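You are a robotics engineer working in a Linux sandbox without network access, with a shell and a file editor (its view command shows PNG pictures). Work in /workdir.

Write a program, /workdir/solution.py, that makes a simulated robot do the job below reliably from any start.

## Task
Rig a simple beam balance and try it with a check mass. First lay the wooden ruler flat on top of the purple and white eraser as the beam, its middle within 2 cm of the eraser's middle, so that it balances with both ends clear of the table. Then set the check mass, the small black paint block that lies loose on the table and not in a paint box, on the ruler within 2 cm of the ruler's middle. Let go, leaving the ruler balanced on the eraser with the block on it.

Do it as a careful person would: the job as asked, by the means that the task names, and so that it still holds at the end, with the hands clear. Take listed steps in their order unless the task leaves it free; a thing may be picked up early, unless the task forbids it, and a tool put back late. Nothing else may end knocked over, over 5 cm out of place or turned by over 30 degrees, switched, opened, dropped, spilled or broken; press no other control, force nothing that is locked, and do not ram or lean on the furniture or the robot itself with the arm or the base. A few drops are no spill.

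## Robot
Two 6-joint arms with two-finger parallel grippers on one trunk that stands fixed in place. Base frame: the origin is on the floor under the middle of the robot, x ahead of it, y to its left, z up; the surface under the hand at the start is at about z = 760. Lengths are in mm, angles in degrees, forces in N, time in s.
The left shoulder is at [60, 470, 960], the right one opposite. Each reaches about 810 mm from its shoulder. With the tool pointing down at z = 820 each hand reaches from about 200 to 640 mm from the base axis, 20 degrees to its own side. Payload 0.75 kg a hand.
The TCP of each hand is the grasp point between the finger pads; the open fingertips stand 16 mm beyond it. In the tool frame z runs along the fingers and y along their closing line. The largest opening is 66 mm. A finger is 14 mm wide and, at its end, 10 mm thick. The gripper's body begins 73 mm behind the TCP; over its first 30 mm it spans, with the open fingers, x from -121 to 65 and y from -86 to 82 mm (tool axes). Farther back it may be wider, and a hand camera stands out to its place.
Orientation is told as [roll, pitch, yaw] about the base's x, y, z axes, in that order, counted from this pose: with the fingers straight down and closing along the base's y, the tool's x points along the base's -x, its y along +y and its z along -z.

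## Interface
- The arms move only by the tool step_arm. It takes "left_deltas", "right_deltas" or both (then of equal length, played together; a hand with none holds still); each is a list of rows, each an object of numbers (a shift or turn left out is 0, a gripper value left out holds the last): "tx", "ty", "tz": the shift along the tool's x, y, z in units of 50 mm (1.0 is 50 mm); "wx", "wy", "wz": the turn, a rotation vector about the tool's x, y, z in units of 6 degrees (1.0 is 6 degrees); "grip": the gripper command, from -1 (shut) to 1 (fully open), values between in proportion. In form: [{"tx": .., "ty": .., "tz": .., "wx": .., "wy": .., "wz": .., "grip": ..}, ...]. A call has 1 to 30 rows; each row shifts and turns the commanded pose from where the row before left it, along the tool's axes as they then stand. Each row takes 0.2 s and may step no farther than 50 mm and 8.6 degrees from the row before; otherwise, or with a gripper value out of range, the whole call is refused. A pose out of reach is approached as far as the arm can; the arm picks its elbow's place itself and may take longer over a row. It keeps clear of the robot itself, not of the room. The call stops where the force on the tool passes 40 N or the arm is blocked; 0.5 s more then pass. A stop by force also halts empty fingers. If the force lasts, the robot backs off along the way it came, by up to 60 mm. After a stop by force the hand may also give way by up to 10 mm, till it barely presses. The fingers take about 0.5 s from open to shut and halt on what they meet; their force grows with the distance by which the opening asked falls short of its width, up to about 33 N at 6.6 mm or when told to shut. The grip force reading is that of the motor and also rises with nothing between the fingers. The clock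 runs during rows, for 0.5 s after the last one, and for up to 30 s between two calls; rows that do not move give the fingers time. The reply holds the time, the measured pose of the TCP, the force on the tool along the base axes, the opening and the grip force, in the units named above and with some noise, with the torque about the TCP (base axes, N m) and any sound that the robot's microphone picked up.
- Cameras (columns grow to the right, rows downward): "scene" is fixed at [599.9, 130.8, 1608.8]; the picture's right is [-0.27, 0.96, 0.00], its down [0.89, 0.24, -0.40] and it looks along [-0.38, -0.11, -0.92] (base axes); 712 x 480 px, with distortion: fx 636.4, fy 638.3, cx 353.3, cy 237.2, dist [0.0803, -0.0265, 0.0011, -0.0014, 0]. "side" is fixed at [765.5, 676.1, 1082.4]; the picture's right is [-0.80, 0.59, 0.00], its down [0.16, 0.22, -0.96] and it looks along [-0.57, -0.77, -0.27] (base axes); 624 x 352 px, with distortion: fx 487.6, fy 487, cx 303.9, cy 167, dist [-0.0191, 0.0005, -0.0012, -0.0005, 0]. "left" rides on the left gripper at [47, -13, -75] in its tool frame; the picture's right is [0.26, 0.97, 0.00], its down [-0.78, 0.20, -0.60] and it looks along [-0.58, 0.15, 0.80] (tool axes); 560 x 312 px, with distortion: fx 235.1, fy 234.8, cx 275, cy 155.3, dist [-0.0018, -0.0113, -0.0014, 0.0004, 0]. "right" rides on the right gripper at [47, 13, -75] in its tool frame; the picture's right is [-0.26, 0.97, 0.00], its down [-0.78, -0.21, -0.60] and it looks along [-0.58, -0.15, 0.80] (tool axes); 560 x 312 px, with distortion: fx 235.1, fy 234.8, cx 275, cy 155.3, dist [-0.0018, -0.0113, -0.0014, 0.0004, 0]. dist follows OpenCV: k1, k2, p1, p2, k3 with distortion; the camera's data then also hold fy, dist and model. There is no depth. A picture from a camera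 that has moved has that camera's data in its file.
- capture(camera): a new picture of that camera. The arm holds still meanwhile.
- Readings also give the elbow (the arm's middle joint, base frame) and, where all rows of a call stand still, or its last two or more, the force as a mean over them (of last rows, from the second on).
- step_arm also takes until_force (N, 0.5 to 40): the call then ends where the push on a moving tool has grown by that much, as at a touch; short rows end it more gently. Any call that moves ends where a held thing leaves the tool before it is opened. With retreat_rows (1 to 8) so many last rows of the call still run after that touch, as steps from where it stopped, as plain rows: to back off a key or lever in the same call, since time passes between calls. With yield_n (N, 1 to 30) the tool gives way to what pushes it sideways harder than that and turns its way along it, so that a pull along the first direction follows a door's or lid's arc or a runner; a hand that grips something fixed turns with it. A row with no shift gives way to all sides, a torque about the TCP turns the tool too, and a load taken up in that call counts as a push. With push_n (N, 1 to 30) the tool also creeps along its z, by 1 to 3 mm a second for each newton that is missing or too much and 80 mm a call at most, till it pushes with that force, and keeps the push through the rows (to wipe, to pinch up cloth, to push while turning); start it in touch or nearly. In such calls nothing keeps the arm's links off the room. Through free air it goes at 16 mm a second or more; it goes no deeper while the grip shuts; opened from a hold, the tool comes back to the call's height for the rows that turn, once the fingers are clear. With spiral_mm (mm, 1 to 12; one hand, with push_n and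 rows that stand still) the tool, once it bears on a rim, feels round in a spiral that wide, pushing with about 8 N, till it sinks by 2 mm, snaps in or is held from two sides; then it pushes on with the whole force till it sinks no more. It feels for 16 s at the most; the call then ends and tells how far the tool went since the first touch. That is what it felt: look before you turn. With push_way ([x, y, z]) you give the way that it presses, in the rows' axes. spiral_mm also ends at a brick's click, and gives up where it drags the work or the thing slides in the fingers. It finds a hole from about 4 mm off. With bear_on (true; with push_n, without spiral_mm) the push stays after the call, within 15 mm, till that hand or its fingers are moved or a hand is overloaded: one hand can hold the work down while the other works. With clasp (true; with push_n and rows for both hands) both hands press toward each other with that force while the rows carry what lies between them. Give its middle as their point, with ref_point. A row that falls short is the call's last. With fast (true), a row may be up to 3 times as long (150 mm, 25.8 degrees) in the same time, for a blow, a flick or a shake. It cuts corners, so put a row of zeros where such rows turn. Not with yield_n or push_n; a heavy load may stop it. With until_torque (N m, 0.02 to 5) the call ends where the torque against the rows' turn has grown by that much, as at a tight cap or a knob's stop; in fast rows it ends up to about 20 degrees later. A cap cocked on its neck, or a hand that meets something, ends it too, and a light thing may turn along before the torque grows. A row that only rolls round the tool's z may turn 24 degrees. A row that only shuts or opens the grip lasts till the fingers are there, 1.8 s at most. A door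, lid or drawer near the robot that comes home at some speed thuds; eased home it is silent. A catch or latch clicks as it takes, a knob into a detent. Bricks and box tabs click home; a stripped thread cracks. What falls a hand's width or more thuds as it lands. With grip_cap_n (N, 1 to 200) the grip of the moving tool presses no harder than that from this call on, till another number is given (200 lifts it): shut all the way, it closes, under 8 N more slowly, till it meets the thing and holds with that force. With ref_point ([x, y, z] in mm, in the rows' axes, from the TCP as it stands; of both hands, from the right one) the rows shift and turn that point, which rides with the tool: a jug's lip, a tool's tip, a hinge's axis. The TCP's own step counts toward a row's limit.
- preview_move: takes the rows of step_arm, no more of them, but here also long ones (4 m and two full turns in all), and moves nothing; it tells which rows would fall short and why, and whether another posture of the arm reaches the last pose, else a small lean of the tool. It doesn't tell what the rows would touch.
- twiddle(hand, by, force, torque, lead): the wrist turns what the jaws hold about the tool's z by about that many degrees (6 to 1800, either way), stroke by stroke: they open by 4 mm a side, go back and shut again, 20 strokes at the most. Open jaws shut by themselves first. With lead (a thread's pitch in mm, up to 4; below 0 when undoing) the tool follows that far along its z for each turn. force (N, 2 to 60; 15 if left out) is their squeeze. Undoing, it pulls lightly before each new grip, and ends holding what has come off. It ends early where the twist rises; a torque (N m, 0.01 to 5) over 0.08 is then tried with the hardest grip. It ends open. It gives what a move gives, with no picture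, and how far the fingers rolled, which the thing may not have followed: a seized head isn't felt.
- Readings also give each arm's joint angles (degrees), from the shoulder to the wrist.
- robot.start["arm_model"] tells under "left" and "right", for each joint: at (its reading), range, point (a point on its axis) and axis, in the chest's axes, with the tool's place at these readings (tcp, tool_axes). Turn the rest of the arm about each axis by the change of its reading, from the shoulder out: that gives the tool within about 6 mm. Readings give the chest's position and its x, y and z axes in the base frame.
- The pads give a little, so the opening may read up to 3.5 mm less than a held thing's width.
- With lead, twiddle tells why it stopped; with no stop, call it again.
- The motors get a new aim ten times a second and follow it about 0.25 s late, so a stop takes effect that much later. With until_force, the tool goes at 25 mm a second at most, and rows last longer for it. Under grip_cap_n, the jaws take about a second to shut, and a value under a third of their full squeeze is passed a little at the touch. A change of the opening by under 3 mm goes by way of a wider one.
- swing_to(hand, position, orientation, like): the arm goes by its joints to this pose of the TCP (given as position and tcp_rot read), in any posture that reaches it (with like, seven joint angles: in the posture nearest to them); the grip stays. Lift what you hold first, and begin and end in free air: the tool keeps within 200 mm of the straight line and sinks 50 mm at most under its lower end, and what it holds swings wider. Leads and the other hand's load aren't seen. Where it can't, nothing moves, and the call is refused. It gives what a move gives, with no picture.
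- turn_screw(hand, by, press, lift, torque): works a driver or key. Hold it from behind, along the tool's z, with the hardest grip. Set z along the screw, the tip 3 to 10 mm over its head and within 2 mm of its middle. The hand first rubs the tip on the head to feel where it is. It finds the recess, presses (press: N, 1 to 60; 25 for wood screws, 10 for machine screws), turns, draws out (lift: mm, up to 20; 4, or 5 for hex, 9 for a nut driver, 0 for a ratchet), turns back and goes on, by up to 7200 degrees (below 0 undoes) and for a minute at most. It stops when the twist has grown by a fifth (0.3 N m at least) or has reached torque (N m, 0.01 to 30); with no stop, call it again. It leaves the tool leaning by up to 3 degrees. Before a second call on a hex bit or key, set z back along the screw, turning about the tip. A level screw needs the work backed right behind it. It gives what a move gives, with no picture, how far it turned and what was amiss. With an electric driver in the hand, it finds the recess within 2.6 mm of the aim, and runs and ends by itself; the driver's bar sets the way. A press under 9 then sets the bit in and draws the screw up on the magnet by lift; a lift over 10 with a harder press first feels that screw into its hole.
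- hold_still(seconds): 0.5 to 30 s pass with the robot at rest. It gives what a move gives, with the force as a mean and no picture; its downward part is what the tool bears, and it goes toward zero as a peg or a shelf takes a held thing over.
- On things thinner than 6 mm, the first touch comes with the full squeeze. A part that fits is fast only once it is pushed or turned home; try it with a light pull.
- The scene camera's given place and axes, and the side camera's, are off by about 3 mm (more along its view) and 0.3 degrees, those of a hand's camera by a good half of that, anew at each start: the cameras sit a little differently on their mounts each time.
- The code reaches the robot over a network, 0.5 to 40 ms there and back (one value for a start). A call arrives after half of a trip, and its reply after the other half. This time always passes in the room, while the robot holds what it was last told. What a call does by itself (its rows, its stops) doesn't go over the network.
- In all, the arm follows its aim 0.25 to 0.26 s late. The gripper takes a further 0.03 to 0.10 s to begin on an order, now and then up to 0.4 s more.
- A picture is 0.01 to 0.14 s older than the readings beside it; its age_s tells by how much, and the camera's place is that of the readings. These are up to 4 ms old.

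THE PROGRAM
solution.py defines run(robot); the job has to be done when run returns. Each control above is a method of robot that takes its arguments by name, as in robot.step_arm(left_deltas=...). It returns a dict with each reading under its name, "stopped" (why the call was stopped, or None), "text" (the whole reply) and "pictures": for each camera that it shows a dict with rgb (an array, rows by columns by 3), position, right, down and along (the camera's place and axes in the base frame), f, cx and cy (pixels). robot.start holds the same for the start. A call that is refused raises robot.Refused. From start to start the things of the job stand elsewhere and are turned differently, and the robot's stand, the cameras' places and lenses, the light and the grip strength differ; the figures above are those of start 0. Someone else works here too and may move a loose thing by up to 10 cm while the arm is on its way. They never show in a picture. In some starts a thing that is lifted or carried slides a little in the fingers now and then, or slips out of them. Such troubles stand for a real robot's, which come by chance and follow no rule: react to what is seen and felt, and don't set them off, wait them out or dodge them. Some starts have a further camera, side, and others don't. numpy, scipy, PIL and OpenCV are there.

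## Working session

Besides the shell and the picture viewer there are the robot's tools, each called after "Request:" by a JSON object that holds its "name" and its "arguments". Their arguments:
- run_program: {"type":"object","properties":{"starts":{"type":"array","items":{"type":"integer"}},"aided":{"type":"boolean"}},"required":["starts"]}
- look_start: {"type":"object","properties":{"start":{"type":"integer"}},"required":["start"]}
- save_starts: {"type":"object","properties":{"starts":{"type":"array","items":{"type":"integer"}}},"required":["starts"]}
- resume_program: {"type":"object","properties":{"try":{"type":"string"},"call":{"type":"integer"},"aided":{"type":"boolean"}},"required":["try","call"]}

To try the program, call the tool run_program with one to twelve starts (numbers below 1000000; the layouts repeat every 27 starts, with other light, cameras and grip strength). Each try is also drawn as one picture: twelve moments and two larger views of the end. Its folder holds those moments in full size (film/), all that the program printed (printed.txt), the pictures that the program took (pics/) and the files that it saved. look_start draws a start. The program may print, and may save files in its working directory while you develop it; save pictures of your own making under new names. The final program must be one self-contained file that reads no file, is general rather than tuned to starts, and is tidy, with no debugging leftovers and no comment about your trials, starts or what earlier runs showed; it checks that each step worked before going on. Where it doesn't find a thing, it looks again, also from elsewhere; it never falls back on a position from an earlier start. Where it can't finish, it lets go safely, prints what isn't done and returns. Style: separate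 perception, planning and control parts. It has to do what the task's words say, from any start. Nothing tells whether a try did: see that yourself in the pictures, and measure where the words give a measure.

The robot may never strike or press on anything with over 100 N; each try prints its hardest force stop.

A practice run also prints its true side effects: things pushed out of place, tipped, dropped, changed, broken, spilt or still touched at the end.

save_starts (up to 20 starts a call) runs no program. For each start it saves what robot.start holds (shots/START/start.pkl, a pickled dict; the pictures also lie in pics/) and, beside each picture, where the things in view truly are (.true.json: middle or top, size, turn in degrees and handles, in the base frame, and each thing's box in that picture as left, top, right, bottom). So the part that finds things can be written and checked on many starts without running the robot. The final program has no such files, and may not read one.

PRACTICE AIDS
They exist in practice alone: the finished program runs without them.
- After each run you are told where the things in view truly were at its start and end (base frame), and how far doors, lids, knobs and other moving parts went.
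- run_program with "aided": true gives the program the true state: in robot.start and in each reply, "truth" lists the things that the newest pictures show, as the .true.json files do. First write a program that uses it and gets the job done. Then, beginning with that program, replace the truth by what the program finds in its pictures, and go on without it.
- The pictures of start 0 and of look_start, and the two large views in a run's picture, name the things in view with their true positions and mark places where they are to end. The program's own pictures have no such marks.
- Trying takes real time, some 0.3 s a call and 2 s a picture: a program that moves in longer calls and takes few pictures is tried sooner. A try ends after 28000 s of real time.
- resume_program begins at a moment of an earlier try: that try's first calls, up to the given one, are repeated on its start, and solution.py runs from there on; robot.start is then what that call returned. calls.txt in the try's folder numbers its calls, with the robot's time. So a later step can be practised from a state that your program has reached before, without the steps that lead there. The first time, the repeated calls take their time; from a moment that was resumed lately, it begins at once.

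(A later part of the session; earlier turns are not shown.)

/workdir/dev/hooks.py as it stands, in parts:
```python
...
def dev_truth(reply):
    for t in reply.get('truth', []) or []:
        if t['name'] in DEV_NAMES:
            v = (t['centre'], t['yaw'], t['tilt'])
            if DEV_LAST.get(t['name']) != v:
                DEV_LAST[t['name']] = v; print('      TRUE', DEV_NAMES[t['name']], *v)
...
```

```bash
cd /workdir; sed -i "s/if t\['name'\] in DEV_NAMES:/if t['name'] in DEV_NAMES and t['centre'][1] < 480:/" dev/hooks.py; grep -v "TRUE eraser" runs/004_start22/printed.txt | sed 's/np.float64//g; s/  */ /g' | cut -c1-150
```

```text
 . l 4.0 n 17 [301.0 508.8 999.1] [-1.0 0.0 -0.2] F [7.2, 0.0, 6.0] T [0.05, 0.46, 0.01] gap 66.2 0.2 
 TRUE ruler [297.0, 112.0, 761.0] -106.0 0
 TRUE block [486.0, -142.0, 765.0] -149.0 0
 . l 4.9 n 2 [300.4 510.6 998.8] [-0.2 0.2 0.3] F [7.1, 2.4, 1.0] T [-0.1, -0.18, -0.03] gap 66.2 0.1 
 . r 8.8 n 17 [ 300.8 -509.7 998.8] [1.0 0.4 0.0] F [11.2, -0.8, 6.2] T [-0.03, 0.36, -0.06] gap 66.3 0.0 
 . r 9.8 n 2 [ 300.6 -510.2 998.5] [0.4 0.3 0.0] F [12.9, -4.0, 6.1] T [0.16, 0.31, 0.03] gap 66.3 0.2 
 SCENE 0
 SURVEY ruler [295.3 114.6 761.5] hd 73.3 tilt 0.0 [1.0] 0.93
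 SURVEY eraser [430.8 91.6 766.0] hd -108.3 tilt 0.0 [1.0] 0.83
 SURVEY block [ 482.4 -139.2 765.0] hd 121.2 tilt 0.0 [1.0] 0.81
PLAN ruler Grasp(hand='left', turn=(0.0), offset=(0.0), lean=(0.0)) eraser [430.8 91.6 773.5] 71.70469329213222
 . l 20.8 n 19 [294.2 122.7 886.0] [-0.1 -0.9 72.8] F [-9.4, 14.2, -2.1] T [-0.13, -0.22, -0.1] gap 66.2 0.1 
 . l 22.1 n 4 [298.7 108.2 835.9] [-0.7 -0.1 73.3] F [1.5, -4.4, 6.4] T [0.41, 0.14, -0.08] gap 66.2 0.0 
 LOOK 1 left True ((0.75), (0.07), 2) err [-8.4 -0.5 3.4 -3.9 2.6 6.0] at [290.2 107.6 839.3]
 CONFIRM ruler [295.5 114.6 760.4] hd 73.4 tilt 0.6 [1.0, 1.0]
 . l 25.2 n 3 [288.8 107.7 838.3] [ 1.1 4.4 79.5] F [-1.0, 1.0, 3.0] T [0.05, -0.07, -0.02] gap 57.7 0.1 
 . l 26.7 n 5 [295.2 115.3 796.5] [ 0.7 0.2 74.0] F [2.3, -2.9, 5.8] T [0.28, 0.27, 0.1] gap 57.7 0.0 
 . l 27.8 n 3 [295.6 114.7 772.6] [ 0.4 -0.2 73.1] F [4.0, -3.3, 5.0] T [0.36, 0.24, 0.05] gap 57.7 0.0 
 LOOK 2 left True ((0.79), (0.09), 2) err [-8.2 0.8 2.1 -3.7 2.2 6.6] at [295.8 116.1 771.3]
 CONFIRM ruler [295.6 114.6 760.2] hd 73.5 tilt 0.6 [1.0, 1.0]
 . l 29.7 n 2 [292.0 117.9 763.4] [ 1.3 -0.7 73.2] F [-8.3, 12.0, 4.3] T [0.26, 0.02, -0.03] gap 57.7 0.2 
 . l 30.6 n 2 [295.4 113.4 765.3] [ 0.5 -0.3 73.6] F [-9.2, 13.4, 3.1] T [-0.25, -0.09, 0.01] gap 57.7 0.0 
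 . l 31.5 n 2 [295.6 113.1 765.4] [ 0.5 -0.3 73.6] F [-5.6, 6.9, 1.8] T [-0.4, -0.16, -0.01] gap 57.7 0.0 
 . l 32.4 n 2 [295.7 113.8 765.4] [ 0.6 -0.4 73.6] F [-2.1, 2.9, -1.7] T [-0.41, -0.16, -0.01] gap 57.7 0.0 
 . l 33.3 n 2 [296.2 114.9 765.3] [ 0.7 -0.3 73.0] F [0.8, -2.6, -0.7] T [-0.05, -0.15, -0.03] gap 57.7 0.1 
 . l 34.2 n 2 [296.1 115.0 765.2] [ 0.7 -0.3 73.6] F [5.9, -7.9, -2.7] T [-0.08, 0.03, 0.06] gap 57.7 0.0 
 . l 35.1 n 2 [296.0 115.2 765.2] [ 0.7 -0.3 73.6] F [5.7, -8.4, -1.7] T [0.17, 0.19, 0.05] gap 57.7 0.1 
 . l 36.0 n 2 [296.7 114.6 764.9] [ 0.2 -0.5 73.7] F [6.1, -9.4, 0.1] T [0.31, 0.29, 0.07] gap 57.7 0.1 
 LOOK 3 left True ((0.78), (0.12), 0) err [-8.2 0.8 2.2 -3.7 2.2 6.6] at [296.7 114.6 765.0]
 CONFIRM ruler [295.5 114.6 760.4] hd 73.4 tilt 0.4 [1.0, 1.0]
 . l 38.3 n 6 [295.9 114.6 764.9] [ 0.2 -0.5 73.8] F [3.2, -4.1, 0.2] T [0.19, 0.17, 0.09] gap 0.2 23.4 
 TRUE ruler [300.0, 111.0, 761.0] -106.0 0
INTERRUPTED the fingers have missed the ruler
 . l 39.8 n 3 [295.5 114.3 764.9] [ 0.3 -0.4 73.8] F [0.4, -2.0, -0.3] T [-0.21, -0.19, -0.09] gap 65.8 0.1 
 TRUE ruler [299.0, 111.0, 761.0] -106.0 0
 . l 40.7 n 2 [294.9 115.9 764.9] [ 0.7 -0.6 73.8] F [-0.9, 2.0, -4.3] T [-0.35, -0.28, -0.09] gap 65.8 0.1 
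 . l 41.6 n 2 [294.6 115.7 765.0] [ 0.6 -0.7 73.6] F [6.1, -8.6, -5.8] T [0.0, 0.08, 0.12] gap 65.8 0.1 
 . l 42.5 n 2 [294.5 115.5 765.1] [ 0.6 -0.6 73.7] F [3.5, -5.6, -6.8] T [0.05, -0.06, -0.05] gap 65.8 0.1 
 . l 43.4 n 2 [295.6 114.3 768.3] [ 0.2 -0.5 73.7] F [4.4, -7.2, -6.0] T [-0.05, 0.02, 0.02] gap 65.8 0.0 
 . l 44.4 n 2 [295.7 113.7 771.0] [ 0.0 -0.3 73.8] F [5.6, -9.6, -8.5] T [-0.23, -0.22, -0.05] gap 65.8 0.2 
 . l 46.1 n 6 [293.6 117.1 813.0] [ 0.6 -0.7 73.9] F [-1.2, 2.9, -9.7] T [-0.39, -0.32, -0.04] gap 65.8 0.2 
 . r 47.2 n 3 [ 299.1 -509.8 998.3] [0.3 0.0 0.1] F [2.5, -0.5, -0.8] T [0.02, 0.04, 0.03] gap 66.3 0.0 
 . l 48.7 n 5 [293.7 117.2 888.8] [ 0.6 -0.7 73.9] F [-1.2, 2.3, -9.8] T [-0.29, -0.32, -0.06] gap 65.8 0.1 
 . l 53.0 n 19 [296.4 509.1 998.2] [-2.4 -0.3 0.2] F [-7.1, -2.0, -9.1] T [0.14, -0.42, 0.0] gap 65.8 0.1 
 . l 53.9 n 2 [ 299.5 509.9 1002.0] [-0.0 -0.4 0.1] F [-8.5, 0.7, -7.7] T [-0.07, -0.15, -0.03] gap 65.8 0.0 
 SCENE 4
 SURVEY ruler [297.3 113.9 761.5] hd 73.4 tilt 0.0 [1.0] 0.95
 SURVEY eraser [430.8 91.6 766.0] hd -108.1 tilt 0.0 [1.0] 0.83
 SURVEY block [ 482.4 -139.2 765.0] hd 120.5 tilt 0.0 [1.0] 0.82
PLAN ruler Grasp(hand='left', turn=(0.0), offset=(0.0), lean=(0.0)) eraser [430.8 91.6 773.5] 71.90076638751884
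 . l 67.2 n 19 [300.6 117.8 887.6] [-0.1 -1.0 73.1] F [-8.6, 15.2, -2.7] T [-0.45, -0.17, -0.04] gap 65.8 0.1 
 . l 68.6 n 4 [301.6 110.6 837.5] [-0.6 0.1 73.3] F [3.2, -3.5, 6.1] T [0.41, 0.13, -0.05] gap 65.8 0.1 
 LOOK 5 left True ((0.86), (0.03), 2) err [-9.7 -0.1 2.2 -4.0 2.6 5.8] at [300.0 109.6 837.4]
 CONFIRM ruler [297.6 114.0 760.4] hd 73.5 tilt 0.7 [1.0, 1.0]
 . l 72.6 n 3 [297.9 109.7 835.8] [ 0.1 0.9 72.8] F [1.3, -2.2, 3.9] T [0.31, 0.04, 0.02] gap 57.8 0.2 
 . l 73.9 n 4 [298.0 113.6 796.2] [ 0.5 -0.0 73.3] F [3.0, -4.1, 5.7] T [0.32, 0.26, 0.05] gap 57.8 0.0 
 . l 75.0 n 3 [297.6 113.1 772.4] [ 0.9 -0.1 73.6] F [1.6, -4.9, 5.6] T [0.35, 0.29, 0.07] gap 57.8 0.0 
 LOOK 6 left True ((0.79), (0.09), 2) err [-8.2 0.8 2.1 -3.7 2.2 6.5] at [299.1 114.0 772.4]
 CONFIRM ruler [297.7 113.9 760.2] hd 73.5 tilt 0.4 [1.0, 1.0]
 . l 77.0 n 2 [299.0 114.1 766.4] [ 0.2 -0.4 74.2] F [2.7, -4.5, 5.3] T [0.35, 0.26, 0.12] gap 57.8 0.1 
 . l 77.9 n 2 [297.6 114.8 764.5] [ 0.4 -0.3 73.4] F [2.4, -3.5, 6.1] T [0.42, 0.15, 0.01] gap 57.8 0.1 
 . l 78.8 n 2 [296.7 115.7 762.1] [ 0.6 -0.4 73.4] F [-0.4, 2.6, 6.6] T [0.21, 0.09, 0.09] gap 57.8 0.0 
 . l 79.8 n 2 [297.1 115.3 762.2] [ 0.5 -0.5 73.6] F [-10.4, 17.1, 9.7] T [-0.48, -0.38, 0.08] gap 57.1 0.0 
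 . l 80.8 n 2 [297.3 115.0 762.1] [ 0.5 -0.5 73.9] F [-8.1, 15.2, 13.3] T [0.25, -0.13, 0.02] gap 56.9 0.0 
 LOOK 7 left True ((0.79), (0.13), 0) err [-7.9 1.0 2.3 -3.6 2.1 6.6] at [297.6 115.3 762.2]
 CONFIRM ruler [297.8 113.9 760.2] hd 73.5 tilt 0.6 [1.0, 1.0]
 . l 83.2 n 6 [299.0 113.3 762.0] [ 0.1 -0.3 73.5] F [-2.1, 6.5, 11.3] T [0.35, 0.45, 0.09] gap 33.1 31.1 
 TRUE ruler [302.0, 110.0, 761.0] -106.0 0
 HOLD [-0.3 0.0 1.8] [-179.6 0.0 180.0]
 . l 84.1 n 2 [299.0 113.1 761.9] [ 0.1 -0.3 73.5] F [-2.4, 7.5, 8.1] T [0.01, 0.18, 0.06] gap 33.1 31.0 
 . l 85.1 n 2 [299.0 113.1 761.9] [ 0.1 -0.3 73.5] F [2.9, -1.4, 2.2] T [-0.32, -0.05, -0.01] gap 33.1 30.5 
 TRUE ruler [302.0, 109.0, 761.0] -106.0 0
 . l 86.0 n 2 [298.9 113.2 761.9] [ 0.1 -0.3 73.5] F [5.5, -5.3, -0.7] T [-0.45, -0.13, -0.06] gap 33.1 30.8 
 TRUE ruler [302.0, 110.0, 762.0] -106.0 0
 . l 86.9 n 2 [297.4 115.1 762.1] [ 0.6 -0.6 73.5] F [0.8, -1.1, -3.1] T [-0.45, -0.34, -0.05] gap 33.1 31.1 
 TRUE ruler [300.0, 111.0, 762.0] -106.0 0
 . l 87.8 n 2 [296.8 115.3 762.0] [ 0.8 -0.6 73.5] F [0.4, -3.1, -5.9] T [-0.26, -0.22, -0.06] gap 33.1 30.8 
 TRUE ruler [300.0, 111.0, 762.0] -106.0 1
 . l 88.7 n 2 [297.8 114.8 762.1] [ 0.4 -0.6 73.4] F [3.7, -6.0, -6.7] T [0.06, 0.12, 0.07] gap 33.1 30.8 
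 TRUE ruler [301.0, 111.0, 762.0] -106.0 0
 . l 89.6 n 2 [298.4 114.7 762.5] [ 0.3 -0.6 73.3] F [2.6, -4.6, -7.4] T [-0.07, 0.09, 0.06] gap 33.1 30.9 
 TRUE ruler [301.0, 111.0, 762.0] -107.0 0
 . l 90.5 n 2 [299.2 113.2 766.9] [-0.0 -0.3 73.6] F [6.7, -10.6, -6.9] T [0.38, 0.08, -0.08] gap 33.1 30.9 
 TRUE ruler [302.0, 109.0, 766.0] -106.0 0
 . l 91.5 n 2 [299.1 112.9 769.6] [-0.0 -0.2 73.6] F [1.6, -3.3, -9.7] T [-0.32, -0.3, -0.1] gap 33.1 30.8 
 TRUE ruler [302.0, 109.0, 769.0] -106.0 1
 . l 93.0 n 5 [297.2 115.9 798.8] [ 0.2 -0.4 73.6] F [-1.7, 3.5, -10.0] T [-0.33, -0.28, -0.07] gap 33.1 31.3 
 TRUE ruler [299.0, 111.0, 799.0] -107.0 0
 . l 95.9 n 12 [432.7 83.3 816.9] [-1.8 1.2 72.2] F [-16.9, 18.2, -0.2] T [-0.22, -0.35, -0.01] gap 33.1 30.9 
 TRUE ruler [436.0, 79.0, 817.0] -109.0 4
 . l 97.0 n 3 [432.7 88.4 804.9] [-0.6 0.4 71.7] F [-7.4, 6.3, 2.3] T [-0.19, -0.07, 0.08] gap 33.1 30.8 
 TRUE ruler [436.0, 85.0, 805.0] -110.0 2
 . l 97.9 n 2 [429.9 92.3 799.5] [-0.1 -0.0 71.6] F [7.4, -8.6, 2.8] T [0.27, 0.37, 0.04] gap 33.1 30.7 
 TRUE ruler [434.0, 88.0, 800.0] -110.0 2
 LOOK 8 left True ((0.9), (0.06), 2) err [-7.8 0.5 2.7 -4.8 2.0 5.0] at [430.0 91.8 800.0]
 HELD ruler [432.4 93.4 798.1] hd 70.0 tilt 1.8 [1.0]
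 HOLD [-2.4 -1.7 1.9] [-179.7 -0.8 180.0]
 . l 100.2 n 3 [432.0 94.2 787.4] [-0.6 0.0 71.9] F [-2.2, 3.0, 3.0] T [0.27, 0.35, 0.07] gap 33.1 31.1 
 TRUE ruler [435.0, 91.0, 787.0] -108.0 1
 . l 101.1 n 2 [429.8 93.4 783.5] [-0.3 -0.1 71.8] F [-9.6, 10.0, 3.8] T [0.28, 0.37, 0.05] gap 33.1 30.6 
 TRUE ruler [433.0, 90.0, 783.0] -108.0 1
 . l 102.0 n 2 [430.9 91.1 783.2] [-0.5 -0.1 71.8] F [-16.8, 18.8, 1.5] T [-0.36, -0.23, -0.03] gap 33.1 30.9 
 TRUE ruler [434.0, 88.0, 782.0] -108.0 1
 LOOK 9 left True ((0.83), (0.07), 0) err [-8.1 1.0 2.3 -4.7 1.9 5.1] at [430.7 91.6 782.7]
 HELD ruler [432.5 91.9 781.7] hd 71.9 tilt 0.7 [1.0]
 HOLD [-0.8 -1.7 1.1] [-179.6 -0.8 180.0]
 . l 103.3 n 2 [431.0 90.3 781.4] [-0.6 -0.1 71.9] F [-17.3, 18.4, 1.9] T [-0.38, -0.25, -0.06] gap 33.1 31.2 
 TRUE ruler [435.0, 87.0, 781.0] -108.0 1
 . l 104.2 n 2 [431.0 90.2 781.4] [-0.6 0.0 71.9] F [-5.9, 5.7, 3.3] T [0.08, 0.19, 0.04] gap 33.1 31.3 
 . l 105.1 n 2 [431.0 90.3 781.2] [-0.6 -0.1 71.9] F [-5.6, 5.4, 2.5] T [-0.05, -0.1, 0.02] gap 33.1 30.6 
 . l 106.1 n 2 [431.4 90.7 780.9] [-0.7 0.0 72.0] F [1.6, -3.2, 4.5] T [0.39, 0.25, 0.03] gap 33.1 30.6 
 . l 107.0 n 2 [431.0 91.0 779.7] [-0.4 0.1 71.9] F [2.1, -3.1, 3.2] T [0.01, -0.15, -0.05] gap 33.1 31.0 
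 TRUE ruler [435.0, 87.0, 779.0] -108.0 1
 . l 107.9 n 2 [431.1 91.4 779.4] [-0.4 0.1 72.0] F [0.3, -1.0, 3.7] T [0.21, 0.1, 0.01] gap 33.1 30.0 
 TRUE ruler [435.0, 88.0, 779.0] -108.0 1
 . l 108.8 n 2 [430.8 91.6 777.7] [-0.3 0.1 71.9] F [2.7, -2.8, 4.6] T [0.35, 0.2, 0.04] gap 33.1 30.9 
 TRUE ruler [435.0, 88.0, 777.0] -108.0 1
 . l 109.7 n 2 [431.5 92.1 775.0] [-0.6 0.1 71.9] F [6.6, -6.7, 4.5] T [0.27, 0.36, 0.05] gap 33.1 30.7 
 TRUE ruler [435.0, 88.0, 775.0] -108.0 1
 . l 110.6 n 2 [430.8 92.1 773.7] [-0.6 0.0 72.0] F [-4.1, 5.4, 4.1] T [0.08, 0.19, 0.02] gap 33.1 31.1 
 TRUE ruler [435.0, 88.0, 774.0] -108.0 1
 . l 111.5 n 2 [430.7 91.9 773.6] [-0.6 0.0 71.8] F [1.7, -1.4, 6.9] T [0.4, 0.29, 0.1] gap 33.1 31.1 
 TRUE ruler [435.0, 88.0, 773.0] -108.0 1
 . l 112.4 n 2 [430.8 91.6 773.3] [-0.5 0.0 71.8] F [-15.4, 17.6, 5.2] T [-0.2, -0.38, -0.05] gap 33.1 30.8 
 . l 113.3 n 2 [430.9 91.0 773.2] [-0.5 0.1 71.9] F [-11.0, 13.3, 8.5] T [0.22, 0.04, 0.01] gap 33.1 31.3 
 TRUE ruler [435.0, 87.0, 773.0] -108.0 0
 touched True [ 0.2 -0.3 -2.1]
 LOOK 10 left True ((0.85), (0.11), 0) err [-7.4 0.8 2.4 -4.7 2.1 5.2] at [431.6 90.8 773.4]
 . l 115.4 n 5 [428.8 89.2 767.4] [-0.0 -0.2 71.9] F [-7.9, 9.0, 3.4] T [-0.13, -0.2, -0.02] gap 43.0 0.1 
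 . l 117.1 n 4 [428.0 90.7 766.3] [ 0.4 -0.4 71.8] F [-15.0, 16.0, 2.9] T [-0.31, -0.33, -0.04] gap 59.0 0.1 
 . l 118.0 n 2 [427.7 90.7 766.9] [ 0.5 -0.5 71.9] F [-2.7, 1.6, 2.5] T [0.34, 0.16, -0.01] gap 59.0 0.1 
 . l 118.9 n 2 [427.7 90.6 766.9] [ 0.6 -0.5 71.9] F [-10.2, 10.8, -0.1] T [-0.25, -0.34, -0.09] gap 59.0 0.1 
 . l 119.8 n 2 [427.5 90.8 767.0] [ 0.6 -0.5 71.8] F [-5.2, 4.6, -1.1] T [-0.24, -0.33, -0.02] gap 59.0 0.1 
 . l 120.8 n 2 [427.7 91.5 766.2] [ 0.6 -0.4 71.4] F [7.6, -8.2, -3.1] T [0.1, -0.01, -0.04] gap 59.0 0.1 
 . l 121.7 n 2 [427.6 91.5 766.2] [ 0.7 -0.4 71.8] F [13.1, -12.6, -4.3] T [0.1, 0.25, 0.08] gap 59.0 0.1 
 . l 122.6 n 2 [427.2 91.8 766.4] [ 0.8 -0.4 71.9] F [2.8, -2.0, -6.7] T [-0.37, -0.27, -0.06] gap 59.0 0.1 
 . l 123.5 n 2 [427.7 92.3 767.5] [ 0.7 -0.7 71.9] F [10.6, -11.4, -6.7] T [0.31, 0.27, 0.04] gap 59.0 0.0 
 . l 124.4 n 2 [427.9 92.0 768.1] [ 0.6 -0.6 71.9] F [3.2, -2.8, -7.4] T [-0.15, -0.22, -0.02] gap 59.0 0.1 
 . l 125.3 n 2 [428.8 89.6 774.2] [-0.0 -0.1 71.9] F [17.2, -17.5, -4.9] T [0.29, 0.34, 0.08] gap 59.0 0.1 
 . l 127.0 n 6 [426.7 93.0 818.3] [ 0.7 -0.6 71.9] F [-2.9, 3.6, -8.6] T [-0.36, -0.32, 0.0] gap 59.0 0.1 
 . l 128.3 n 3 [427.2 92.5 820.1] [ 0.7 -0.6 71.7] F [-2.8, 4.0, -8.0] T [-0.33, -0.23, -0.02] gap 65.8 0.0 
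 LOOK 11 left True ((0.85), (0.03), 0) err [-8.6 0.7 2.2 -4.8 2.2 4.7] at [426.0 92.4 819.9]
 . l 130.6 n 5 [424.5 92.8 887.8] [ 0.7 -0.8 71.2] F [-4.1, 4.0, -9.0] T [-0.25, -0.39, -0.05] gap 65.8 0.1 
 . l 135.3 n 21 [ 303.3 510.7 1000.9] [-2.7 -1.3 0.2] F [12.0, 0.1, 2.5] T [0.17, -0.4, 0.02] gap 65.8 0.2 
 . l 136.2 n 2 [ 300.2 509.6 1000.4] [-0.2 -0.3 -0.3] F [13.3, 3.0, 3.6] T [-0.07, -0.29, -0.02] gap 65.8 0.0 
 SCENE 12
 SURVEY ruler [438.4 89.9 761.5] hd 72.0 tilt 0.0 [1.0] 0.9
 SURVEY block [ 482.4 -139.1 765.0] hd 121.3 tilt 0.0 [1.0] 0.81
PLAN block Grasp(hand='right', turn=(180.0), offset=(0.0), lean=(25.0)) ruler [430.8 91.6 780.0] -123.09923361248117
 . r 144.6 n 20 [ 484.0 -143.1 887.2] [ -0.2 -25.9 -58.7] F [-16.7, -19.6, -2.0] T [0.33, -0.09, 0.15] gap 66.3 0.1 
 . r 145.9 n 4 [ 485.0 -136.0 837.4] [ 0.7 -25.0 -59.4] F [6.0, 4.5, 6.0] T [-0.32, 0.15, -0.07] gap 66.3 0.0 
 LOOK 13 right True ((0.94), (0.02), 2) err [-1.6 6.5 4.1 -0.3 -1.8 -2.1] at [ 483.4 -129.5 841.5]
 CONFIRM block [ 482.7 -138.9 765.0] hd 119.8 tilt 0.0 [1.0, 0.9]
 . r 149.0 n 3 [ 482.0 -130.3 838.6] [ 2.0 -26.2 -61.8] F [-6.5, -8.2, 1.5] T [0.34, -0.09, 0.11] gap 45.1 0.0 
 . r 150.6 n 5 [ 482.7 -135.5 800.0] [ 0.3 -25.2 -60.1] F [4.4, 5.0, 5.2] T [-0.3, 0.09, -0.11] gap 45.1 0.1 
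 . r 151.4 n 2 [ 481.7 -139.9 794.7] [ -0.3 -24.9 -60.1] F [-6.6, -6.2, 2.8] T [0.11, -0.19, 0.13] gap 45.1 0.1 
 . r 152.4 n 2 [ 481.7 -141.2 794.4] [ -0.5 -24.9 -60.0] F [-11.7, -10.5, 1.7] T [0.27, -0.26, 0.11] gap 45.1 0.0 
 . r 153.3 n 2 [ 481.7 -141.2 795.6] [ -0.6 -25.0 -60.0] F [-15.3, -15.0, 0.6] T [0.21, -0.11, 0.09] gap 45.1 0.1 
 . r 154.2 n 2 [ 482.7 -140.4 797.0] [ -0.4 -25.0 -60.2] F [-11.3, -10.6, 1.3] T [-0.13, 0.27, -0.1] gap 45.1 0.0 
 . r 155.3 n 3 [ 485.1 -137.0 786.3] [ 0.7 -25.1 -60.3] F [-9.1, -8.7, 4.9] T [-0.2, 0.24, -0.19] gap 45.1 0.0 
 . r 156.2 n 2 [ 483.9 -137.1 781.6] [ 0.9 -25.0 -60.4] F [5.4, 6.0, 4.9] T [-0.25, 0.24, -0.12] gap 45.1 0.1 
 . r 157.1 n 2 [ 480.7 -137.9 777.5] [ -0.2 -24.8 -59.9] F [-11.4, -10.5, 2.9] T [0.19, -0.25, 0.16] gap 45.1 0.1 
 . r 158.0 n 2 [ 481.6 -139.7 778.5] [ -0.5 -24.9 -60.1] F [-19.3, -19.2, 3.2] T [0.18, -0.33, 0.17] gap 45.1 0.0 
 LOOK 14 right True ((0.96), (0.08), 2) err [-1.4 6.1 4.4 -0.4 -1.8 -1.9] at [ 481.9 -140.1 778.9]
 CONFIRM block [ 482.9 -139.4 765.0] hd 120.2 tilt 0.0 [1.0, 0.92]
 . r 159.5 n 2 [ 482.7 -141.0 769.1] [ -0.9 -25.3 -59.7] F [-15.8, -15.4, 4.4] T [-0.17, 0.28, -0.16] gap 45.1 0.0 
 . r 160.4 n 2 [ 484.5 -139.1 766.8] [ 0.3 -25.2 -59.7] F [14.6, 18.1, 5.0] T [-0.38, 0.51, -0.3] gap 45.4 1.4 
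 . r 161.3 n 2 [ 484.2 -139.2 766.9] [ 0.3 -25.2 -59.7] F [5.2, 5.7, 2.3] T [0.08, -0.09, 0.19] gap 45.1 0.0 
 . r 162.2 n 2 [ 484.0 -139.3 766.9] [ 0.2 -25.2 -59.7] F [6.5, 6.2, -0.2] T [0.14, -0.2, 0.21] gap 44.7 0.1 
 . r 163.1 n 2 [ 483.3 -139.4 767.1] [ 0.1 -25.1 -59.8] F [16.5, 16.7, -1.6] T [0.04, -0.16, 0.1] gap 44.2 0.1 
 . r 164.0 n 2 [ 483.1 -139.5 766.9] [ 0.0 -25.0 -59.9] F [9.9, 9.8, 0.4] T [0.08, -0.18, 0.13] gap 44.1 0.0 
 . r 164.9 n 2 [ 482.7 -139.5 766.6] [ -0.1 -24.9 -60.0] F [1.5, -0.5, 1.2] T [0.18, -0.33, 0.23] gap 44.7 0.1 
 . r 165.8 n 2 [ 482.6 -139.5 766.6] [ -0.1 -24.8 -60.0] F [5.7, 4.9, 2.6] T [0.05, 0.13, -0.03] gap 44.9 0.1 
 LOOK 15 right True ((0.94), (0.12), 0) err [-1.7 6.2 4.2 -0.4 -1.8 -1.9] at [ 482.3 -139.4 766.4]
 CONFIRM block [ 482.9 -139.3 765.0] hd 119.5 tilt 0.0 [1.0, 0.8]
 . r 167.9 n 6 [ 481.8 -139.7 766.5] [ -0.3 -24.9 -59.9] F [5.9, 6.4, 3.7] T [-0.24, 0.13, -0.12] gap 20.3 31.4 
 TRUE block [484.0, -143.0, 765.0] -150.0 0
 HOLD [0.4 0.0 1.5] [180.0 24.9 0.5]
 . r 168.8 n 2 [ 481.8 -139.7 766.5] [ -0.3 -24.9 -59.9] F [4.8, 6.4, 0.8] T [-0.02, -0.13, 0.04] gap 20.3 31.1 
 . r 169.7 n 2 [ 481.3 -139.9 766.6] [ -0.4 -24.9 -59.9] F [6.1, 5.6, -1.8] T [0.26, -0.36, 0.13] gap 20.3 31.1 
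 TRUE block [483.0, -143.0, 765.0] -150.0 0
 . r 170.6 n 2 [ 479.7 -140.9 766.7] [ -0.9 -24.8 -59.7] F [0.2, 0.7, -1.9] T [0.21, -0.32, 0.14] gap 20.3 30.7 
 TRUE block [482.0, -144.0, 765.0] -150.0 1
 . r 171.5 n 2 [ 479.6 -141.1 766.9] [ -1.0 -24.8 -59.7] F [-1.3, 0.1, -2.1] T [0.14, 0.03, -0.02] gap 20.3 31.0 
 . r 172.4 n 2 [ 480.2 -141.0 767.7] [ -0.9 -25.0 -59.7] F [-7.7, -8.9, -3.0] T [0.06, 0.08, -0.05] gap 20.3 30.7 
 TRUE block [482.0, -144.0, 766.0] -150.0 1
 . r 173.3 n 2 [ 482.7 -139.1 769.7] [ -0.2 -24.9 -59.9] F [-2.5, -2.5, -4.1] T [0.05, 0.11, -0.02] gap 20.3 30.8 
 TRUE block [485.0, -142.0, 768.0] -150.0 0
 . r 174.2 n 2 [ 482.9 -139.9 769.7] [ -0.3 -25.1 -59.9] F [18.8, 20.3, -6.5] T [-0.08, 0.2, -0.13] gap 20.3 30.8 
 TRUE block [485.0, -143.0, 768.0] -150.0 1
 . r 175.2 n 2 [ 482.8 -140.0 769.8] [ -0.3 -25.1 -59.9] F [14.7, 15.2, -8.6] T [0.33, -0.11, 0.12] gap 20.3 30.9 
 . r 176.1 n 2 [ 481.8 -139.4 773.2] [ -0.2 -24.8 -60.1] F [14.0, 14.5, -6.7] T [0.08, -0.19, 0.08] gap 20.3 31.4 
 TRUE block [484.0, -142.0, 772.0] -150.0 0
 . r 177.6 n 5 [ 480.5 -140.9 805.8] [ -0.4 -24.8 -59.6] F [13.2, 13.5, -6.9] T [0.21, -0.31, 0.1] gap 20.3 31.6 
 TRUE block [482.0, -144.0, 804.0] -150.0 0
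 . r 184.3 n 45 [444.9 34.9 825.3] [ -0.9 -26.8 29.3] F [-14.2, -20.4, 3.3] T [-0.31, 0.12, -0.08] gap 20.3 31.0 
 TRUE block [444.0, 28.0, 822.0] -61.0 1
 . r 187.8 n 45 [432.1 94.5 825.9] [ -1.1 -26.4 57.7] F [-19.0, -26.6, 1.0] T [0.17, -0.2, -0.05] gap 20.3 30.8 
 TRUE block [432.0, 86.0, 821.0] -33.0 1
 . r 188.9 n 3 [430.3 92.7 806.4] [ -0.6 -24.9 57.6] F [-5.8, -7.2, 4.3] T [-0.33, 0.14, 0.01] gap 20.3 30.8 
 TRUE block [430.0, 84.0, 801.0] -33.0 1
 LOOK 16 right True ((0.96), (0.04), 2) err [-4.9 0.7 0.8 -0.4 -0.2 -2.2] at [427.1 87.1 803.0]
 . r 190.8 n 2 [430.1 89.2 788.3] [ 0.3 -24.4 57.3] F [-16.6, -24.5, 3.2] T [-0.22, 0.29, -0.07] gap 20.3 30.7 
 TRUE block [433.0, 86.0, 787.0] -33.0 1
 . r 191.7 n 2 [433.4 91.2 791.5] [ -0.4 -25.1 57.6] F [-19.2, -29.9, 3.1] T [0.19, -0.09, -0.01] gap 20.3 30.8 
 TRUE block [437.0, 88.0, 790.0] -33.0 1
 . r 192.6 n 2 [431.5 92.4 791.3] [ -0.4 -25.0 57.7] F [3.2, 4.0, 1.8] T [0.0, 0.07, 0.02] gap 20.3 31.0 
 TRUE block [435.0, 89.0, 790.0] -33.0 1
 LOOK 17 right True ((1.0), (0.05), 0) err [-5.0 0.5 0.7 -0.3 -0.1 -2.2] at [431.4 92.2 791.3]
 . r 193.8 n 2 [431.2 92.2 790.4] [ -0.6 -25.1 57.8] F [-11.5, -18.1, 3.5] T [0.3, -0.1, -0.01] gap 20.3 31.0 
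 TRUE block [435.0, 89.0, 789.0] -33.0 1
 . r 194.7 n 2 [431.1 91.8 787.9] [ -0.4 -25.1 57.2] F [6.2, 8.5, 3.8] T [-0.35, 0.12, 0.11] gap 20.3 30.8 
 TRUE block [434.0, 89.0, 786.0] -33.0 1
 . r 195.6 n 2 [428.9 91.1 783.9] [ -0.1 -24.5 57.4] F [-15.2, -21.8, 3.0] T [0.23, -0.28, -0.01] gap 20.3 30.6 
 TRUE block [432.0, 88.0, 782.0] -33.0 1
 . r 196.5 n 2 [429.0 91.3 780.7] [ -0.1 -24.3 57.6] F [-19.7, -29.0, 2.5] T [0.25, -0.27, 0.0] gap 20.3 31.1 
 TRUE block [432.0, 88.0, 779.0] -33.0 1
 . r 197.4 n 2 [431.5 94.3 780.6] [ -0.2 -25.6 57.6] F [6.1, 10.3, 4.6] T [-0.45, 0.2, 0.04] gap 20.3 30.5 
 TRUE ruler [436.0, 88.0, 773.0] -108.0 0
 TRUE block [435.0, 91.0, 779.0] -32.0 1
 . r 198.4 n 2 [431.6 93.7 780.7] [ -0.4 -25.6 57.8] F [18.9, 27.8, 4.0] T [-0.19, 0.29, -0.02] gap 20.3 31.2 
 TRUE ruler [435.0, 88.0, 773.0] -108.0 0
 touched True [ 0.8 2.3 -0.8]
 LOOK 18 right True ((0.97), (0.07), 0) err [-4.9 0.6 1.0 -0.3 -0.1 -2.2] at [431.7 93.8 781.0]
 . r 200.5 n 5 [431.4 94.5 781.0] [ -0.4 -25.9 57.8] F [12.3, 19.4, 0.1] T [-0.35, 0.24, 0.0] gap 30.3 0.6 
 TRUE ruler [436.0, 88.0, 773.0] -108.0 1
 TRUE block [435.0, 91.0, 780.0] -32.0 1
 . r 202.8 n 4 [431.7 94.0 782.0] [ -0.5 -25.7 57.8] F [-15.2, -22.5, 0.4] T [0.21, -0.27, 0.02] gap 46.0 0.0 
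 TRUE ruler [437.0, 88.0, 773.0] -108.0 0
 TRUE block [436.0, 90.0, 779.0] -32.0 0
 . r 203.7 n 2 [430.3 89.8 778.5] [ -0.4 -24.5 57.6] F [0.8, 2.5, 0.5] T [0.29, -0.09, -0.01] gap 46.0 0.1 
 . r 204.7 n 2 [431.7 92.0 779.4] [ -0.5 -25.3 57.6] F [5.5, 8.6, 2.1] T [-0.32, 0.2, -0.04] gap 46.0 0.1 
 . r 205.6 n 2 [432.4 93.4 780.1] [ -0.6 -25.7 58.2] F [10.7, 17.5, 1.0] T [-0.35, 0.15, 0.03] gap 46.0 0.1 
 . r 206.5 n 2 [431.5 92.2 779.2] [ -0.3 -25.3 57.6] F [-7.2, -11.6, -1.5] T [0.34, -0.14, -0.04] gap 46.0 0.1 
 . r 207.4 n 2 [432.6 93.8 784.9] [ -0.3 -25.6 57.6] F [0.9, 1.4, 0.8] T [-0.24, 0.2, 0.04] gap 46.0 0.1 
 . r 208.3 n 2 [431.4 93.1 779.9] [ -0.8 -25.5 57.9] F [16.7, 23.1, -2.8] T [-0.27, 0.28, 0.01] gap 46.0 0.1 
 . r 209.2 n 2 [429.2 92.7 780.0] [ -0.2 -25.0 57.5] F [-10.0, -13.0, -5.4] T [0.21, -0.27, 0.0] gap 46.0 0.2 
 TRUE ruler [436.0, 88.0, 773.0] -108.0 0
 . r 210.1 n 2 [430.9 93.9 781.8] [ -0.5 -25.5 57.9] F [-1.9, -2.5, -4.6] T [0.01, 0.13, -0.07] gap 46.0 0.1 
 . r 211.0 n 2 [431.0 94.1 782.3] [ -0.6 -25.5 57.9] F [-2.9, -2.9, -5.1] T [0.05, 0.02, 0.0] gap 46.0 0.2 
 . r 211.9 n 2 [431.5 95.4 783.2] [ -0.4 -26.0 57.9] F [21.0, 31.8, -5.6] T [-0.35, 0.18, 0.01] gap 46.0 0.0 
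 . r 212.8 n 2 [430.6 93.6 783.9] [ -0.5 -25.4 58.0] F [11.3, 15.5, -7.9] T [0.34, -0.12, -0.03] gap 46.0 0.1 
 . r 213.8 n 2 [430.9 93.1 785.4] [ -0.5 -25.4 57.8] F [8.1, 12.5, -7.5] T [-0.15, 0.03, 0.06] gap 46.0 0.0 
 . r 214.7 n 2 [432.5 93.6 789.2] [ -0.5 -25.6 57.8] F [-4.8, -6.3, -6.4] T [0.23, -0.2, 0.04] gap 46.0 0.0 
 . r 216.4 n 6 [432.7 92.7 838.1] [ -0.6 -26.1 57.7] F [21.8, 31.4, -2.5] T [-0.2, 0.24, 0.0] gap 46.0 0.0 
 . r 217.7 n 3 [432.8 92.7 838.6] [ -0.6 -26.2 57.7] F [10.3, 15.1, -4.8] T [0.08, -0.01, 0.0] gap 66.0 0.0 
 LOOK 19 right True ((0.87), (0.02), 2) err [-4.9 0.9 0.6 -0.3 -0.1 -2.2] at [432.7 93.0 838.1]
 . r 220.9 n 4 [432.6 92.7 885.5] [ -0.6 -25.6 57.6] F [-3.3, -5.1, -8.3] T [0.31, -0.1, 0.05] gap 66.0 0.0 
 . r 227.0 n 28 [ 293.9 -509.3 995.0] [ 3.6 -1.0 -0.0] F [-2.7, 2.7, -8.6] T [-0.19, -0.32, -0.06] gap 66.0 0.2 
 . r 227.9 n 2 [ 299.2 -510.8 1004.1] [ 0.1 -0.7 -0.1] F [-11.5, 1.1, -8.4] T [0.04, -0.38, 0.03] gap 66.0 0.1 
 SCENE 20
 SURVEY ruler [439.8 90.3 761.5] hd 72.0 tilt 0.0 [0.99] 0.9
 SURVEY block [441.6 93.1 765.0] hd 56.4 tilt 0.0 [1.0] 0.88
```

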